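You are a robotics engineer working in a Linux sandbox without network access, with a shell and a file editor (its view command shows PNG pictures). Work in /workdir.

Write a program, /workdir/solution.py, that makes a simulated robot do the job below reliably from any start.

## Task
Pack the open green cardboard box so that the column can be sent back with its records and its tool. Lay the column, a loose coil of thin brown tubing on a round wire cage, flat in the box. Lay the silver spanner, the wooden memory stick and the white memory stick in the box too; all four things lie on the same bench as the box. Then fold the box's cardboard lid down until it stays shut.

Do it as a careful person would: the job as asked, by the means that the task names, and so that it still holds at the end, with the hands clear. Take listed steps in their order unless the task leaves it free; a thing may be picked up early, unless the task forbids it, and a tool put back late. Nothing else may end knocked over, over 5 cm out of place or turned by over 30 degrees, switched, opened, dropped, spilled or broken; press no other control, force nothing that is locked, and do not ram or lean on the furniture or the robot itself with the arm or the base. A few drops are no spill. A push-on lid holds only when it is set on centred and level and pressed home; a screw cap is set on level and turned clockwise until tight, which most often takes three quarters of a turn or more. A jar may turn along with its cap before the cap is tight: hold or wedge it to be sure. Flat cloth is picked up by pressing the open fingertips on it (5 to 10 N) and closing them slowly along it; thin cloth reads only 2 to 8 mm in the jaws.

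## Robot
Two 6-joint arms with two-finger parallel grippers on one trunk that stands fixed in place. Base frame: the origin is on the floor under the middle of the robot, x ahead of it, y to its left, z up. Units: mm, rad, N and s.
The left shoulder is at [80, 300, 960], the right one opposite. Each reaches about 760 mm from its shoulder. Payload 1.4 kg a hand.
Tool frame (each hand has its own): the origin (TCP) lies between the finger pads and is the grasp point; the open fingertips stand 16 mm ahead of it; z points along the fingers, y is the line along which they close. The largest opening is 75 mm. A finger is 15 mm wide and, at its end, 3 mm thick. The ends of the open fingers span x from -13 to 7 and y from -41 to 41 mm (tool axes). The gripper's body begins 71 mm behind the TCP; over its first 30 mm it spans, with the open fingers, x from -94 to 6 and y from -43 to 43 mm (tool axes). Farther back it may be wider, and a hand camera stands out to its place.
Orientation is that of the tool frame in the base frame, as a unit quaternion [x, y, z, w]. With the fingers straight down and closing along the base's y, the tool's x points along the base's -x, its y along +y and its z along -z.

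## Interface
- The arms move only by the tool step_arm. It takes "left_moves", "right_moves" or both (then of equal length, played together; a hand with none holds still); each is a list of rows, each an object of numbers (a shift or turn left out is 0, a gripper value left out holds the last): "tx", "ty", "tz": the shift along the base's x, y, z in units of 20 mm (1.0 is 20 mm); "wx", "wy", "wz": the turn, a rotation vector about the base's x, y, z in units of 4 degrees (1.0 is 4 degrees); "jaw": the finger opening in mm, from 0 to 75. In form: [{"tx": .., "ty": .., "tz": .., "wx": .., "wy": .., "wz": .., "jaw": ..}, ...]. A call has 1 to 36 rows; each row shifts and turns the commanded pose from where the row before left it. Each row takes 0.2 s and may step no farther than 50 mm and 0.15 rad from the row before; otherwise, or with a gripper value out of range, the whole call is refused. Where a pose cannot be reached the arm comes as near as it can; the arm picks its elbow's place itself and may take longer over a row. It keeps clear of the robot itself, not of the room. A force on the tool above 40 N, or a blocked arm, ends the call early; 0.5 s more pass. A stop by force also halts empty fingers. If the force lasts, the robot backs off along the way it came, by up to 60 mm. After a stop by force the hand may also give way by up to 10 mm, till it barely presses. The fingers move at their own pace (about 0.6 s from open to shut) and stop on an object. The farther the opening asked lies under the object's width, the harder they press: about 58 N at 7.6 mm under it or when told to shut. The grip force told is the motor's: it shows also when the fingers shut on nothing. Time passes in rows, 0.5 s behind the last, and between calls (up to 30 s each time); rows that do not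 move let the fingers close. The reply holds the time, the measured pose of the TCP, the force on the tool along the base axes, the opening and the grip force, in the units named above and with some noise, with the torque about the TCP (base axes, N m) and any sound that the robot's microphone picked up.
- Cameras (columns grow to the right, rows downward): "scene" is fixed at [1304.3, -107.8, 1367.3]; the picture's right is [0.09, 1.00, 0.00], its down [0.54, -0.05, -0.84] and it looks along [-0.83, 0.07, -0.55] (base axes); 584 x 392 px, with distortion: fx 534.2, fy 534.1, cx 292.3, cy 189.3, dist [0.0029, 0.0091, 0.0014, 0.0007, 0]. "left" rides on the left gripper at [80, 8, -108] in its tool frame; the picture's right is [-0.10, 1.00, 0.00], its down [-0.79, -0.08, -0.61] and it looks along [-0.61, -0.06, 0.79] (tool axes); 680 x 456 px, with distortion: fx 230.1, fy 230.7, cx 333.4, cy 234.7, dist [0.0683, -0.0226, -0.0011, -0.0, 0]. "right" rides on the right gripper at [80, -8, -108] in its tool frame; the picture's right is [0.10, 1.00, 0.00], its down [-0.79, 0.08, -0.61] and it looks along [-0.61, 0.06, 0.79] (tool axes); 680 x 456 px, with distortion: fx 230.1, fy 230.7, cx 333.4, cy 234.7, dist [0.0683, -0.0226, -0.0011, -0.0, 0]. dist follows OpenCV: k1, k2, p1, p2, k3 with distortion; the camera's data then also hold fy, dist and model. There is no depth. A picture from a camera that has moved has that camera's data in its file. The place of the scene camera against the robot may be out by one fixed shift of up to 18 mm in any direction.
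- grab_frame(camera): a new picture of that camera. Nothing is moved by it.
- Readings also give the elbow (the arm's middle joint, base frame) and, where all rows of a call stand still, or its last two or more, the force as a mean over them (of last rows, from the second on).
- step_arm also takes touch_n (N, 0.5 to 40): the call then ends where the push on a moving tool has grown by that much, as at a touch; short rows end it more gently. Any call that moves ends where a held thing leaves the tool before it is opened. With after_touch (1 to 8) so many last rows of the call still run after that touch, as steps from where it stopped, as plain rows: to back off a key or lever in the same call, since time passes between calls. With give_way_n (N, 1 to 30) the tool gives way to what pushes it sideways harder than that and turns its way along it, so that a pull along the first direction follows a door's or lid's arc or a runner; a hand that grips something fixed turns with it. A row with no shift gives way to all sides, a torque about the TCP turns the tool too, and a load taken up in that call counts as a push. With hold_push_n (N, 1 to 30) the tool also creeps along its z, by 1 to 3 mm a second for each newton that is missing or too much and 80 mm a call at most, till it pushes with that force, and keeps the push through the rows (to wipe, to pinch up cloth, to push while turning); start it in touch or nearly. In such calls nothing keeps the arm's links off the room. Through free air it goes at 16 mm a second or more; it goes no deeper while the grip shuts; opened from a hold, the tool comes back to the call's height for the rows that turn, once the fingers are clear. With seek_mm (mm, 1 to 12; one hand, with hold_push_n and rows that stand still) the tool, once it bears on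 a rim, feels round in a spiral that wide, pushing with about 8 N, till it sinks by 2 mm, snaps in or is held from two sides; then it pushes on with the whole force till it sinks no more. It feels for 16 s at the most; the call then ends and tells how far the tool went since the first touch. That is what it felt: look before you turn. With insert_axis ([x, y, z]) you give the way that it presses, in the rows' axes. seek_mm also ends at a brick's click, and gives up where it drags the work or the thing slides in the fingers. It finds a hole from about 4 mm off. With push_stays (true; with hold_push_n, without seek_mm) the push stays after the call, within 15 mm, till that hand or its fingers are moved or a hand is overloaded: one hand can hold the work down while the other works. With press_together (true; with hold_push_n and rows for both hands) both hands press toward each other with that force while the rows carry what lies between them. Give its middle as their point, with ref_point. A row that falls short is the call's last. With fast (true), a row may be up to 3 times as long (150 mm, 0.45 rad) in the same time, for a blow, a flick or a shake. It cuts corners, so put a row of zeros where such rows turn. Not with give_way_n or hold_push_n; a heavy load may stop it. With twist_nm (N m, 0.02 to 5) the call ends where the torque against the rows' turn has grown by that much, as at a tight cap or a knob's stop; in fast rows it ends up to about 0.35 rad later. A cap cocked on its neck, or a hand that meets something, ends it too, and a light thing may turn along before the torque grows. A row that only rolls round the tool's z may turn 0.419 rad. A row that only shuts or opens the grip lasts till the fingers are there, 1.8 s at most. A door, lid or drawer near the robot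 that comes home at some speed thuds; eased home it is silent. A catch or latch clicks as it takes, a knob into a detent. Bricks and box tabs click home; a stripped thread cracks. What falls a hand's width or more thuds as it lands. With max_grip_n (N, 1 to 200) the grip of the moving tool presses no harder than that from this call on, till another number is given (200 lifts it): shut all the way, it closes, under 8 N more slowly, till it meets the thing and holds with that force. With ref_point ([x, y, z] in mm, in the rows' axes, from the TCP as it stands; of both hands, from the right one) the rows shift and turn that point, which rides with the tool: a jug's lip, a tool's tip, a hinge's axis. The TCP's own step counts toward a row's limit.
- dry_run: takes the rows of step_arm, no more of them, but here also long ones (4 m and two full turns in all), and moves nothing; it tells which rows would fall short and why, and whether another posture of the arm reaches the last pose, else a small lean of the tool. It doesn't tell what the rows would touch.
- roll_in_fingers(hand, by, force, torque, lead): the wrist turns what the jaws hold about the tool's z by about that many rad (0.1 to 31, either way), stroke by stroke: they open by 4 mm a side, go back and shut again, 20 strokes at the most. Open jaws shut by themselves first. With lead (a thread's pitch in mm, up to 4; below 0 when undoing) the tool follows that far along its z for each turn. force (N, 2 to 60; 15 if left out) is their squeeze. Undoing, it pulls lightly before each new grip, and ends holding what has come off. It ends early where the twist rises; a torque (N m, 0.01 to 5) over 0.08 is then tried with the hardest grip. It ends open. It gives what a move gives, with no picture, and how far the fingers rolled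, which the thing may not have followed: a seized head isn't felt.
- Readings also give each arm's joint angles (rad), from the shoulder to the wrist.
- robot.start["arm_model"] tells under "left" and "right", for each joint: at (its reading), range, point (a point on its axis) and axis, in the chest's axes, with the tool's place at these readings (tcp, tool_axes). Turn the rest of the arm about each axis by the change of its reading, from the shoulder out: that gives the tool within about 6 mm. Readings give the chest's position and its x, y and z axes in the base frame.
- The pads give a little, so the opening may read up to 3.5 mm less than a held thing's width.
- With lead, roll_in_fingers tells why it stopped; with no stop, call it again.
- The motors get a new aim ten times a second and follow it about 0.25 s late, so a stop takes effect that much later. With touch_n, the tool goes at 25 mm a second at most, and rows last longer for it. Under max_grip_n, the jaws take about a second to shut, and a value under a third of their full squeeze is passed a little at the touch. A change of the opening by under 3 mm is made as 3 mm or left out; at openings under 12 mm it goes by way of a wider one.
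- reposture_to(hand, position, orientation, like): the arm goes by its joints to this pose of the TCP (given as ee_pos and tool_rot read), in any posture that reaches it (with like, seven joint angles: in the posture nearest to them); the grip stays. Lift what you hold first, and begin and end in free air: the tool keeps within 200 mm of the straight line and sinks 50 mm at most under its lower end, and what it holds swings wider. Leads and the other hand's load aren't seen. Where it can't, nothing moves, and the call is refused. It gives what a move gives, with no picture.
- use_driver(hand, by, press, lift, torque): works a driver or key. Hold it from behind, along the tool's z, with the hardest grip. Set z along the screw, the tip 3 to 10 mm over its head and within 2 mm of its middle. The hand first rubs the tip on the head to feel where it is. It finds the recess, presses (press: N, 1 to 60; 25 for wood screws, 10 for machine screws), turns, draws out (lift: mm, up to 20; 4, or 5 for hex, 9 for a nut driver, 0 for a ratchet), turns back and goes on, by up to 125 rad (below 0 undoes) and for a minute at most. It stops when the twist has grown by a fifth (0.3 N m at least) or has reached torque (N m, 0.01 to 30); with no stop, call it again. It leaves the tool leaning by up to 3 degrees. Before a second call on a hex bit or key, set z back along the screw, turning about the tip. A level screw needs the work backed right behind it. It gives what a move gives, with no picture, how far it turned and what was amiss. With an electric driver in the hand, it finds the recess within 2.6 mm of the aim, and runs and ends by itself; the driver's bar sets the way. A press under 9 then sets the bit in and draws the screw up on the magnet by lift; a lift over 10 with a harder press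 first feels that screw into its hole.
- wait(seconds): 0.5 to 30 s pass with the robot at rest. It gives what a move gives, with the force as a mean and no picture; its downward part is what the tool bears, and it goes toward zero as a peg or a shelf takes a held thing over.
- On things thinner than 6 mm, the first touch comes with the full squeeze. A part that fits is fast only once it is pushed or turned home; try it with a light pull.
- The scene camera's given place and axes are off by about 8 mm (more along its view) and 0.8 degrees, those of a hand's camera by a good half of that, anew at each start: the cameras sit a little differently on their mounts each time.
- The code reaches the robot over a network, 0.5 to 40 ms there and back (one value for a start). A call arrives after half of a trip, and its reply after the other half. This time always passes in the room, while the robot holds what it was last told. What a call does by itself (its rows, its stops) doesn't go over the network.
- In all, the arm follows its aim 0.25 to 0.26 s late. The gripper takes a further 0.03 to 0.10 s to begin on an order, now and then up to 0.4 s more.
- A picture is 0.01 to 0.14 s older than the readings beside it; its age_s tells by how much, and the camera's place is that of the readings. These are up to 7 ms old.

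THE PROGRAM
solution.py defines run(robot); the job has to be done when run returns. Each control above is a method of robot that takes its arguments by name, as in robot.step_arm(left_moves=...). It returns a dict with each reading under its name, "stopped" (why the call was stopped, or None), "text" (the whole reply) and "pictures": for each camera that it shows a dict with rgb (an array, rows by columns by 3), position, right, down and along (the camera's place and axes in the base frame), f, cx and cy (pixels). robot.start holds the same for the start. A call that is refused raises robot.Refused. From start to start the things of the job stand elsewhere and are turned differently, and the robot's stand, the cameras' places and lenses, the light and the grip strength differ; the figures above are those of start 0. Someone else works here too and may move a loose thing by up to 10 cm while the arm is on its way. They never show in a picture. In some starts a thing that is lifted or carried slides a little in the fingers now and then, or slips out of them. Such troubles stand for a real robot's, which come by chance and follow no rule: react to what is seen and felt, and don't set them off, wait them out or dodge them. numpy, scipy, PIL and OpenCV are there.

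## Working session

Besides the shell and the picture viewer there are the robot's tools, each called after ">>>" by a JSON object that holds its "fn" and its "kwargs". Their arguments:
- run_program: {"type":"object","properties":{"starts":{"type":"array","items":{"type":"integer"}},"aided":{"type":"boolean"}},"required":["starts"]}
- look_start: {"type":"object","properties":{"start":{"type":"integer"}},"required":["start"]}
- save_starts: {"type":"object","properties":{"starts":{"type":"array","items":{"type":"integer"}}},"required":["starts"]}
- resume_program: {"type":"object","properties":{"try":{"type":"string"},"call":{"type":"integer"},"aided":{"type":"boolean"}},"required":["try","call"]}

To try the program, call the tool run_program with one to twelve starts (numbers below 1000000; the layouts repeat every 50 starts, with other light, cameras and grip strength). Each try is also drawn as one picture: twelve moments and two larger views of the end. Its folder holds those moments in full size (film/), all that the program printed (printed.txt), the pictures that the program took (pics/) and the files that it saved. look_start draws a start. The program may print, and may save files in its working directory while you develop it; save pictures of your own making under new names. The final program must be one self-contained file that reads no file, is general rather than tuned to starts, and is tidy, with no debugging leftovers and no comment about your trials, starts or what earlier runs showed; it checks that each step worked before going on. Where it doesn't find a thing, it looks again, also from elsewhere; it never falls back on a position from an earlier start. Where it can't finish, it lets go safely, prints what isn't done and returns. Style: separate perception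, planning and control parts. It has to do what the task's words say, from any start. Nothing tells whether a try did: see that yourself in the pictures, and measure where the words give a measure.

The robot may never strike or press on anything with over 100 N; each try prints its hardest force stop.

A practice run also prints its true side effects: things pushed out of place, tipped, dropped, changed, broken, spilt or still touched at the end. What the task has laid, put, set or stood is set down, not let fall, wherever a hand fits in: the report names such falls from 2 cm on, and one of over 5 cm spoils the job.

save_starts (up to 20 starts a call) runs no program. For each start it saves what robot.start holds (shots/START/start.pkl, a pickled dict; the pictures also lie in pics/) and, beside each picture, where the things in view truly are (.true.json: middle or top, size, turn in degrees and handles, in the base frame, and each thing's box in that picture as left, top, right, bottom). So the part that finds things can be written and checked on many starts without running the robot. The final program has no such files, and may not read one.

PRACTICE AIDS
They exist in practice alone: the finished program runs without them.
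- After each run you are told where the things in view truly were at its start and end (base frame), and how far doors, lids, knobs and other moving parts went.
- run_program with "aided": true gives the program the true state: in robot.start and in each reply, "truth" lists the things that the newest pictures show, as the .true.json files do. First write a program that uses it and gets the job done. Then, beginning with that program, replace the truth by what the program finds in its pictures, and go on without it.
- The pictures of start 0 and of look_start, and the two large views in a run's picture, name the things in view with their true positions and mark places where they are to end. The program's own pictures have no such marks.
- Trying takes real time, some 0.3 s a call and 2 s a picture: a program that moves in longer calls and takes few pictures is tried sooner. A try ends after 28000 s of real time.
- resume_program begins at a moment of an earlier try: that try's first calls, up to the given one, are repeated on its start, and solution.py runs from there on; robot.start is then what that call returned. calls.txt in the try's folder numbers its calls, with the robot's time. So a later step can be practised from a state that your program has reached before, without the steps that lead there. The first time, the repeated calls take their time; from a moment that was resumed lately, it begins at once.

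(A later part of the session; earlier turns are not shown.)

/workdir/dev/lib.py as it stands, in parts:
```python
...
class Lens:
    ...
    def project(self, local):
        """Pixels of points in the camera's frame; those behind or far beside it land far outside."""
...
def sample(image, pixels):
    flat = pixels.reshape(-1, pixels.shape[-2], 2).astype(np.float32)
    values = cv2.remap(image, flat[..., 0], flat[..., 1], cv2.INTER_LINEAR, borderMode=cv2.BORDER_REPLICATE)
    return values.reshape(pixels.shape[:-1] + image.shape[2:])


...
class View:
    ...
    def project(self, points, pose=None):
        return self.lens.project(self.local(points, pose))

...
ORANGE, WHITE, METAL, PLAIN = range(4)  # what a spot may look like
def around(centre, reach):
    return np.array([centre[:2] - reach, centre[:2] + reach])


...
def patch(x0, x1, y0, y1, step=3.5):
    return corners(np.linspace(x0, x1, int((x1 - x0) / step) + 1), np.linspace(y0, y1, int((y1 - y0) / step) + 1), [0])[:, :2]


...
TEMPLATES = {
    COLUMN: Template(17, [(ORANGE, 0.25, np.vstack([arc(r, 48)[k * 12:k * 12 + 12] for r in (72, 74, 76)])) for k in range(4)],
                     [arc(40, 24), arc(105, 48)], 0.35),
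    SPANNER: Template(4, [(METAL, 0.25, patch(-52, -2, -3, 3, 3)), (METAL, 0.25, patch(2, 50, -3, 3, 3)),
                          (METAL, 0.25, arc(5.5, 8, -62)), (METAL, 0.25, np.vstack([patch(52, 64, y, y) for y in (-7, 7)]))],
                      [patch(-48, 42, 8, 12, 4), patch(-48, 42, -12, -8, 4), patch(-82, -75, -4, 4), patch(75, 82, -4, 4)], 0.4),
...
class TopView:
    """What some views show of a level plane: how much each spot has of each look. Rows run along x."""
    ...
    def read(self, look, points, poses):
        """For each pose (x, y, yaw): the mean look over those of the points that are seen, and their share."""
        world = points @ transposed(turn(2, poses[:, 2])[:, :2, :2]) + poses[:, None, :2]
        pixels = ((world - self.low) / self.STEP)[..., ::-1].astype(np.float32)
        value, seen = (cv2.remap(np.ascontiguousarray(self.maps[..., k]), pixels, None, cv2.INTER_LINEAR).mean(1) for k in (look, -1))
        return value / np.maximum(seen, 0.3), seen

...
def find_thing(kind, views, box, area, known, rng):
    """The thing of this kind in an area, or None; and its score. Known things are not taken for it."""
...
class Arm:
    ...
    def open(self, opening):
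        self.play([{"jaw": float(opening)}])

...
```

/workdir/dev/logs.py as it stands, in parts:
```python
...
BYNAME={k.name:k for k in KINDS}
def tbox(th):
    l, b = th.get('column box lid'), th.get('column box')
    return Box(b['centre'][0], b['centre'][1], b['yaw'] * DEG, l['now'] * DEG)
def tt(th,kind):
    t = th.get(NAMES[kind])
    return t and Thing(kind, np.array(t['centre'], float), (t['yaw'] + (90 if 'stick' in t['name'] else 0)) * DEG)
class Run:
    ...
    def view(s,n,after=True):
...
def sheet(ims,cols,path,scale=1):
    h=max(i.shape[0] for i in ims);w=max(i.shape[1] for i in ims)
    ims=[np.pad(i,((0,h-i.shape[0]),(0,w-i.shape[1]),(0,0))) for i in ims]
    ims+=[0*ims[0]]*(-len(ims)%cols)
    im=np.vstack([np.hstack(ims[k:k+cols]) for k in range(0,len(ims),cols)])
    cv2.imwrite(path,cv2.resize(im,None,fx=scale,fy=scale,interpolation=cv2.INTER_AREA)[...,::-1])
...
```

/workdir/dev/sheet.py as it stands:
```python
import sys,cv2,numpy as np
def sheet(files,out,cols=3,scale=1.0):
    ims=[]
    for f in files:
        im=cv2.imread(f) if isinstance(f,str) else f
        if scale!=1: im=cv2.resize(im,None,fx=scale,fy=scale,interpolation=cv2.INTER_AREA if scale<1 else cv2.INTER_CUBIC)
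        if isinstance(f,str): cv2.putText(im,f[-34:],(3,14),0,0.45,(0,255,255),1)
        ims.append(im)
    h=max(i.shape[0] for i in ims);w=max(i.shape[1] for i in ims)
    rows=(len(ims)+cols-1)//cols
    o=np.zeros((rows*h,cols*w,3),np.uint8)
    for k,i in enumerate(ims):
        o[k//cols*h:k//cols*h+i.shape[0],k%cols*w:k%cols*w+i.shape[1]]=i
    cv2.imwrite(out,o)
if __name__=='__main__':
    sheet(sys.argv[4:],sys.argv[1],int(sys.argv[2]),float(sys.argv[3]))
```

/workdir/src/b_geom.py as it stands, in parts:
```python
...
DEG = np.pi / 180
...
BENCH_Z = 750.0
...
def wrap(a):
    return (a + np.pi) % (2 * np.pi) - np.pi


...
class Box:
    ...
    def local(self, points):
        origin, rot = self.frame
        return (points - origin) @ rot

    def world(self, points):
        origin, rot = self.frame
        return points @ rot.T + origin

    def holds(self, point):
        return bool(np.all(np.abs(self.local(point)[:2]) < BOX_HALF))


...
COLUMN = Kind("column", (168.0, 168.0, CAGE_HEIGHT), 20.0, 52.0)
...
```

View /workdir/view/s.png

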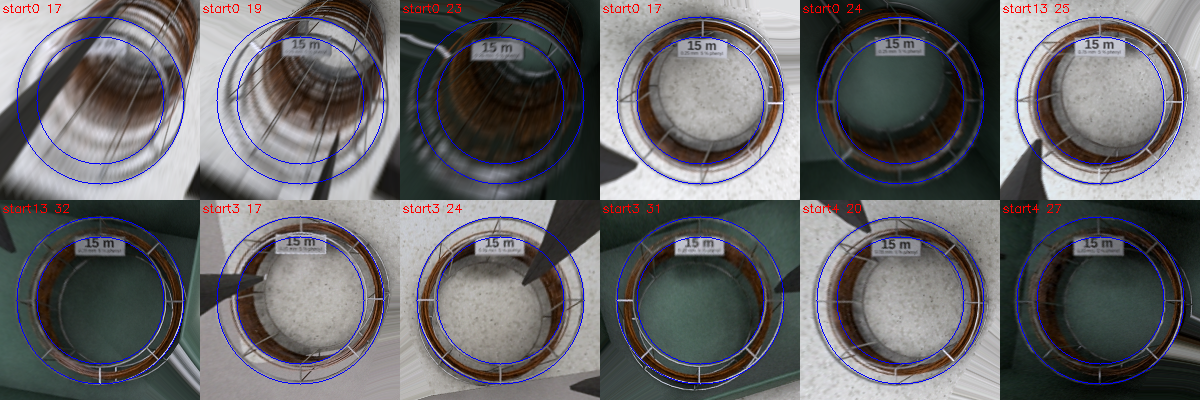

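```bash
cd /workdir/dev; cat det0.py | head -40; cat > x3.py <<'E'
from logs import *
import re,lib
np.set_printoptions(precision=2,suppress=True,linewidth=200)
import __main__
cases=[]
for name in ('012_start0','012_start13','012_start3','012_start4'):
    r=Run(name)
    t=open(r.dir+'/trace.txt').read()
    for n in [int(x) for x in re.findall(r"p(\d+)\]    spot column \['[lr]'\]",t)][:4]:
        v=r.view(n);th=tt(r.th,COLUMN);tb=tbox(r.th);b=r.E.box
        cases.append((f'{name[4:]} {n}',[v],b,b.world(tb.local(th.centre)),th.yaw+b.yaw-tb.yaw))
D=pickle.load(open('views.pkl','rb'))
for s in range(40):
    V,box,T,tb=D[s]
    for v in V:v.colour=v.colour.astype(np.float32)
    tr=[x for kk,x in T.items() if kk==COLUMN][0]
    cases.append((str(s),V,box,box.world(tb.local(tr.centre)),tr.yaw+box.yaw-tb.yaw))
rng=np.random.default_rng(0)
out=[]
for name,V,box,c,yaw in cases:
    th=find_thing(COLUMN,V,box,around(c,130),[],rng)[0]
    if th is None: print(name,'none');continue
    top=TopView(V,box,around(th.centre,100),th.centre[2]+17)
    out.append((name,top,th.centre,yaw))
pickle.dump(out,open('tag.pkl','wb'))
ims=[]
for name,top,c,yaw in out[:9]+out[9::3]:
    ims.append((top.maps[...,:3]*255).astype(np.uint8))
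sheet(ims,8,'/workdir/view/s.png',1)
E
OMP_NUM_THREADS=1 python x3.py
```

```text
from feas import *
from sheet import sheet
def start_views(s):
    d=start(s);box,T=true_world(truth(s));K=kins(d)
    E=Eyes(d);V=[E.view('scene',d['pictures']['scene'],d)];E.find_box(V[0],guess_box(V[0],[80*DEG]))
    for h in HANDS:
        V.append(E.view(h,d['pictures'][h],d));E.follow_box(V[-1])
    for v in V: E.follow_box(v)
    return V,E.box,T,box
def log_views(f):
    log,st=pickle.load(open(f,'rb'));K=kins(st);E=Eyes(st);V=[]
    v=E.view('scene',st['pictures']['scene'],st);E.find_box(v,guess_box(v,[80*DEG]))
    for c,pic,r,th in log:
        V.append(E.view(c,pic,r));E.follow_box(V[-1])
    for v in V: E.follow_box(v)
    box,T=true_world(log[0][3])
    return V,E.box,T,box
if __name__=='__main__':
    D={s:start_views(s) for s in range(40)}
    for s in (2,12,27): D[100+s]=log_views(f'../runs/007_start{s}/log.pkl');print(D[100+s][1],D[100+s][3])
    for V,*_ in D.values():
        for v in V: v.colour=v.colour.astype(np.float16);v.green=None
    pickle.dump(D,open('views.pkl','wb'))
22 none
```

View /workdir/view/s.png

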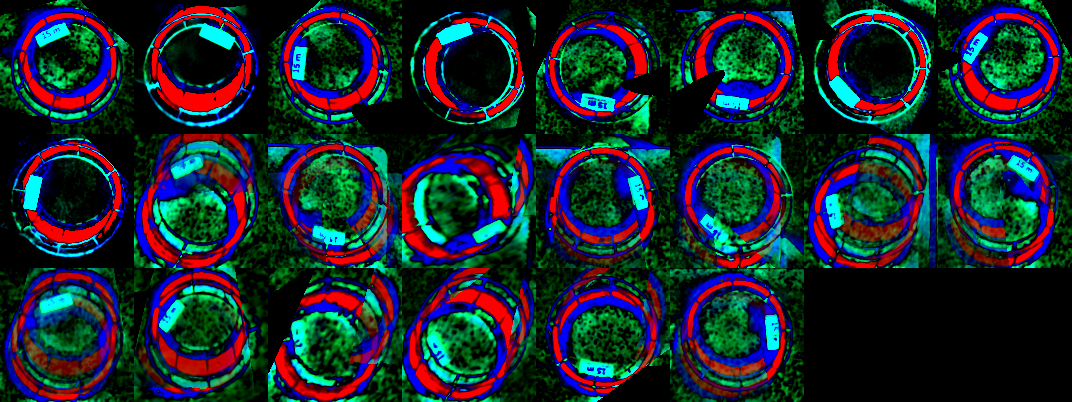

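```bash
cd /workdir/dev; cat > x4.py <<'E'
from logs import *
np.set_printoptions(precision=2,suppress=True,linewidth=200)
C=pickle.load(open('tag.pkl','rb'))
yaws=np.arange(120)*3*DEG
for w in (0,0.5):
  o=''
  for name,top,c,yaw in C:
    poses=np.column_stack([np.tile(c[:2],(120,1)),yaws])
    top.maps[...,PLAIN]=top.maps[...,WHITE]*top.maps[...,METAL]
    s=top.read(PLAIN,patch(-23,23,48,61),poses)[0]-w*top.read(PLAIN,patch(-23,23,34,40),poses)[0]
    k=np.argmax(s);far=np.abs(wrap(yaws-yaws[k]))>50*DEG
    o+=f'{name}: {wrap(yaws[k]-yaw)/DEG:.0f} ({s[k]:.2f} {s[far].max():.2f})  '
  print(o,'\n')
E
OMP_NUM_THREADS=1 python x4.py
```

```text
start0 17: -1 (0.95 0.10)  start0 24: -1 (0.97 0.20)  start13 25: -0 (0.86 0.12)  start13 32: 3 (1.00 0.11)  start3 17: 1 (0.64 0.09)  start3 24: -0 (0.87 0.07)  start3 31: -1 (1.00 0.06)  start4 20: -1 (0.79 0.10)  start4 27: -3 (0.99 0.09)  0: -4 (0.70 0.34)  1: -2 (0.61 0.12)  2: 0 (0.82 0.06)  3: 1 (0.85 0.12)  4: 3 (0.83 0.04)  5: 0 (0.58 0.15)  6: 3 (0.68 0.06)  7: -3 (0.86 0.17)  8: 6 (0.59 0.30)  9: 1 (0.86 0.07)  10: -2 (0.85 0.11)  11: 1 (0.72 0.04)  12: -3 (0.66 0.11)  13: 1 (0.81 0.05)  14: -0 (0.79 0.03)  15: 4 (0.77 0.05)  16: -2 (0.83 0.09)  17: 3 (0.68 0.10)  18: 2 (0.75 0.19)  19: -3 (0.80 0.15)  20: 7 (0.80 0.39)  21: 2 (0.78 0.10)  23: 6 (0.67 0.09)  24: 1 (0.48 0.15)  25: 3 (0.76 0.13)  26: 3 (0.80 0.20)  27: 4 (0.85 0.19)  28: -3 (0.70 0.07)  29: 1 (0.71 0.12)  30: -2 (0.73 0.19)  31: -2 (0.57 0.12)  32: 2 (0.60 0.15)  33: 4 (0.42 0.06)  34: 0 (0.71 0.07)  35: 0 (0.59 0.06)  36: 7 (0.60 0.10)  37: -2 (0.87 0.12)  38: 5 (0.90 0.07)  39: 3 (0.65 0.12)   

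start0 17: -1 (0.95 0.09)  start0 24: -1 (0.97 0.18)  start13 25: -0 (0.86 0.11)  start13 32: 3 (0.98 0.11)  start3 17: 1 (0.64 0.05)  start3 24: -0 (0.87 0.05)  start3 31: -1 (1.00 0.05)  start4 20: -1 (0.78 0.07)  start4 27: -3 (0.99 0.07)  0: -1 (0.66 0.28)  1: -2 (0.55 0.10)  2: 0 (0.81 0.03)  3: 1 (0.84 0.09)  4: 3 (0.83 0.03)  5: 0 (0.53 0.10)  6: 3 (0.68 0.04)  7: -3 (0.86 0.17)  8: 6 (0.53 0.23)  9: 1 (0.85 0.06)  10: -2 (0.84 0.09)  11: 1 (0.69 0.03)  12: -3 (0.62 0.09)  13: 1 (0.81 0.02)  14: -0 (0.79 0.01)  15: 4 (0.75 0.03)  16: -2 (0.83 0.09)  17: 3 (0.67 0.08)  18: 2 (0.74 0.16)  19: -3 (0.78 0.08)  20: 7 (0.79 0.36)  21: 2 (0.69 0.06)  23: 6 (0.66 0.08)  24: 1 (0.41 0.11)  25: 3 (0.75 0.12)  26: 3 (0.79 0.18)  27: 4 (0.85 0.18)  28: 0 (0.63 0.05)  29: 1 (0.71 0.10)  30: -2 (0.73 0.17)  31: -2 (0.50 0.10)  32: 2 (0.60 0.10)  33: 4 (0.41 0.05)  34: 0 (0.69 0.04)  35: 0 (0.57 0.04)  36: 7 (0.60 0.07)  37: -2 (0.87 0.08)  38: 5 (0.90 0.06)  39: 3 (0.63 0.05)   
```

```bash
cd /workdir; for s in 0 4; do awk '/pack spanner/{f=1} /pack wooden/{f=0} f' runs/012_start$s/trace.txt | grep -v 'fit \|travel' | cut -c1-170; echo; done; cat runs/012_start0/printed.txt; ls runs/012_start0
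```

```text
[   97 c63 p24] pack spanner
[   97 c66 p27]    spot wooden memory stick ['s', 'l', 'r'] 0.69 [ 513.3 -310.2] err [ 2.1 -2.9] yaw 0
[   97 c66 p27]    spot spanner ['s', 'l', 'r'] 0.73 [ 619.  -285.7] err [-0.1 -3.9] yaw 1
[   97 c66 p27]    spot white memory stick ['s', 'l', 'r'] 0.70 [ 517.7 -456.7] err [-0.2 -3.4] yaw -1
[   97 c66 p27]    plan_stage right None 5
[   97 c66 p27] slide_box [599.9 -27.9 -21.7  81.4]
[   97 c66 p27] pick right spanner None
[   97 c66 p27]    plan_transfer 2+3 grasp [57.8 20.7 -1.6] -0.74 lay [-63.8 -20.4] [67.9  2.6  0. ]
[  112 c70 p29]    spot spanner ['r'] 0.82 [ 617.8 -284.2] err [-1.7 -2.5] yaw 0
[  112 c70 p29]    plan_transfer 3+2 grasp [57.2 18.6 -2. ] -0.84 lay [-61.  -19.9] [60.9  1.4 -0.1]
[  114 c73 p31]    is_there True [0.77, 0.72, 0.79]
[  119 c78 p31]    settle right p [ 601.2 -307.3  772.7] miss [-0.7  0.8 -1.6] F [-8.1, 0.5, 0.9] jaw 36.0
[  121 c80 p31]    touch_down right p [ 600.7 -307.   767.7] miss [-1.7  0.7  6.4] F [-3.7, 0.8, 3.0] jaw 36.0
[  123 c81 p31]    grip right p [ 597.5 -305.3  767.1] miss [-4.8  2.4  5.8] F [-3.1, -0.3, 3.4] jaw 10.2
[  125 c83 p31] SETBACK the right arm was stopped in row 3 (right hand): the held thing left the tool; the commanded pose is now the measured one
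[  125 c83 p31] recover
[  126 c84 p31]    open right p [ 602.4 -308.5  809.5] miss [0.5 0.4 0. ] F [2.2, -0.1, 0.1] jaw 33.9
[  130 c85 p31] pack spanner
[  130 c88 p34]    spot wooden memory stick ['s', 'l', 'r'] 0.66 [ 513.5 -311.4] err [ 2.  -3.3] yaw 1
[  130 c88 p34]    spot white memory stick ['s', 'l', 'r'] 0.72 [ 517.5 -458. ] err [-1. -4.] yaw 0
[  130 c88 p34]    spot spanner ['s', 'l', 'r'] 0.72 [ 616.4 -286.2] err [ 1.  -3.7] yaw 1
[  130 c88 p34]    plan_stage right None 6
[  130 c88 p34] slide_box [599.8 -28.5 -21.6  81.5]
[  130 c88 p34] pick right spanner None
[  130 c88 p34]    plan_transfer 3+2 grasp [56.7 17.8 -2.3] -0.89 lay [-62.2 -19.6] [61.9  1.3 -1.3]
[  137 c91 p36]    spot spanner ['r'] 0.80 [ 614.1 -283.2] err [-1.3 -1.2] yaw -0
[  137 c91 p36]    plan_transfer 3+2 grasp [56.2 17.2 -1.7] -0.87 lay [-62.2 -20. ] [61.9  1.1  0.5]
[  140 c94 p38]    is_there False [0.02, -0.0, 0.02]
[  142 c97 p40]    spot spanner ['r'] 0.25 None 
[  146 c100 p42]    spot spanner ['r'] 0.57 [ 605.4 -375.9] err [-6.3 -0.6] yaw -175
[  146 c100 p42]    plan_transfer 3+3 grasp [61.6 15.4 -5.1] 0.50 lay [-63.8 -20.2] [-117.3   -1.6    4.4]
[  152 c103 p44]    is_there True [0.74, 0.71, 0.77]
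[  155 c106 p44]    settle right p [ 595.8 -391.8  773.3] miss [-0.6 -0.5 -1.2] F [4.0, -0.2, 1.1] jaw 35.7
[  157 c108 p44]    touch_down right p [ 596.8 -391.1  768.7] miss [-0.1 -0.2  7.1] F [-3.6, 0.4, 3.6] jaw 35.7
[  159 c109 p44]    grip right p [ 595.4 -390.7  767.6] miss [-1.5  0.2  6. ] F [-6.6, 1.2, 2.8] jaw 10.2
[  162 c111 p44] lay right
[  162 c112 p45]    plan_lay [-63.8 -20.2] [-117.3   -1.6    4.4]
[  173 c120 p47]    settle right p [523.5 -38.4 780.9] miss [-0.4 -0.4  0.1] F [2.0, 0.8, 0.5] jaw 10.2
[  174 c122 p47]    touch_down right p [526.1 -36.4 774.4] miss [1.8 1.3 3.6] F [1.9, -0.2, 1.3] jaw 10.2
[  175 c123 p47]    open right p [526.1 -36.  772.9] miss [1.9 1.7 2.1] F [-0.1, -2.2, 3.2] jaw 24.0
[  182 c129 p49]    spot spanner ['r'] 0.47 [540.7 -16. ] err [3.9 4.5] yaw 1

[  145 c85 p27] pack spanner
[  145 c88 p30]    spot wooden memory stick ['s', 'l', 'r'] 0.67 [ 510.7 -206.9] err [2.9 1.8] yaw -1
[  145 c88 p30]    spot spanner ['s', 'l', 'r'] 0.80 [ 594.7 -298.7] err [2.3 0.4] yaw 0
[  145 c88 p30]    spot white memory stick ['s', 'l', 'r'] 0.66 [ 502.9 -379.7] err [ 3.9 -2. ] yaw -0
[  145 c88 p30]    plan_stage right None 5
[  145 c88 p30] slide_box [496.1  38.4 -21.3  79.3]
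[  145 c88 p30] pick right spanner None
[  145 c88 p30]    plan_transfer 2+3 grasp [67.8 15.8 -2.5] 0.69 lay [-78.5 -20.6] [-119.4   -1.    -1.9]
[  160 c93 p32]    spot spanner ['r'] 0.86 [ 597.1 -297.4] err [4.1 1.7] yaw -1
[  160 c93 p32]    plan_transfer 3+2 grasp [64.8 14.8 -3. ] 0.85 lay [-75.3 -20. ] [-119.4   -0.8   -0.9]
[  164 c96 p34]    is_there True [0.71, 0.81, 0.71]
[  167 c99 p34]    settle right p [ 584.7 -323.4  773.5] miss [-0.4 -0.8 -0.8] F [-0.7, -0.2, -0.1] jaw 35.9
[  169 c101 p34]    touch_down right p [ 583.3 -322.   767.9] miss [-2.1  0.2  6.7] F [-2.7, -0.2, 3.5] jaw 35.9
[  170 c102 p34]    grip right p [ 580.4 -320.8  767.1] miss [-5.   1.4  6. ] F [-5.0, -1.5, 3.2] jaw 12.0
[  172 c103 p34] SETBACK the right arm was stopped in row 3 (right hand): the held thing left the tool; the commanded pose is now the measured one
[  172 c103 p34] recover
[  173 c104 p34]    open right p [ 583.9 -322.   787.2] miss [-0.2  0.5 -0.1] F [-1.3, -0.3, 0.1] jaw 34.0
[  176 c105 p34] pack spanner
[  176 c108 p37]    spot wooden memory stick ['s', 'l', 'r'] 0.71 [ 511.3 -207. ] err [3.1 2.3] yaw -1
[  176 c108 p37]    spot white memory stick ['s', 'l', 'r'] 0.73 [ 502.9 -380.1] err [ 4.  -1.8] yaw -3
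[  176 c108 p37]    spot spanner ['s', 'l', 'r'] 0.78 [ 593.3 -297.1] err [2.9 1.9] yaw -0
[  176 c108 p37]    plan_stage right None 5
[  176 c108 p37] slide_box [497.   37.7 -21.4  79.6]
[  176 c108 p37] pick right spanner None
[  176 c108 p37]    plan_transfer 2+2 grasp [66.2 18.1 -1.2] 0.79 lay [-77.6 -20. ] [-114.6   -1.8   -0. ]
[  183 c111 p39]    spot spanner ['r'] 0.87 [ 595.9 -296. ] err [4.8 2.8] yaw -0
[  183 c111 p39]    plan_transfer 3+2 grasp [63.1 15.7 -2.1] 0.80 lay [-77. -20.] [-117.4   -1.1   -0.3]
[  186 c114 p41]    is_there True [0.7, 0.8, 0.71]
[  191 c120 p41]    settle right p [ 583.  -320.3  770.3] miss [-1.2 -0.1 -3.9] F [3.3, -0.4, -0.7] jaw 35.5
[  193 c122 p41]    touch_down right p [ 586.2 -319.9  769.6] miss [ 1.6 -0.2  8.3] F [-2.4, -1.0, 0.9] jaw 35.5
[  195 c123 p41]    grip right p [ 586.1 -319.7  769.2] miss [1.5 0.  7.9] F [-1.9, 0.6, 1.6] jaw 11.2
[  197 c125 p41] lay right
[  197 c126 p42]    plan_lay [-77. -20.] [-117.4   -1.1   -0.3]
[  209 c134 p44]    settle right p [406.3  24.1 777.9] miss [ 0.3  0.3 -1.3] F [-0.2, -1.4, 2.3] jaw 10.8
[  211 c136 p44]    touch_down right p [406.8  25.2 774.5] miss [0.6 1.1 5.2] F [2.5, -0.4, 5.3] jaw 9.7
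[  212 c137 p44]    open right p [406.3  25.3 771.9] miss [0.1 1.2 2.6] F [-3.4, -3.6, 2.9] jaw 23.6
[  221 c145 p46]    spot spanner ['r'] 0.22 None 
[  224 c148 p48]    spot spanner ['r'] 0.44 [416.5  40.4] err [3.7 6. ] yaw 178

Setback: the right arm was stopped in row 3 (right hand): the held thing left the tool; the commanded pose is now the measured one
The box is packed and shut.
calls.txt
film
film.png
log.pkl
pics
printed.txt
solution.py
trace.txt
```

```bash
cd /workdir/dev; cat > x5.py <<'E'
from logs import *
import re
ims=[];C=[]
for name in ('012_start0','012_start13','012_start3','012_start4'):
    r=Run(name)
    t=open(r.dir+'/trace.txt').read()
    for n,k,sc in re.findall(r"p(\d+)\]    spot (.*?) \['[lr]'\] ([\d.]+)",t):
        n=int(n);kind=BYNAME[k];v=r.view(n);th=tt(r.th,kind);tb=tbox(r.th);b=r.E.box
        if not tb.holds(th.centre): continue
        c=b.world(tb.local(th.centre));C.append((name,n,k,v,b,c,th.yaw+b.yaw-tb.yaw,r.things))
        if kind is COLUMN: continue
        top=TopView([v],b,around(c,90),BENCH_Z+TEMPLATES[kind].height)
        im=(np.clip(sample(v.colour,v.project(top.points)),0,1)**.5*255).astype(np.uint8)*top.seen[...,None]
        cv2.putText(im,f'{n} {sc}',(2,12),0,.4,(255,255,0))
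        ims.append(np.vstack([im,(top.maps[...,:3]*255).astype(np.uint8),(top.maps[...,[3,3,3]]*255).astype(np.uint8)]))
sheet(ims,7,'/workdir/view/s.png',1.3)
E
OMP_NUM_THREADS=1 python x5.py
```

```text
(no output)
```

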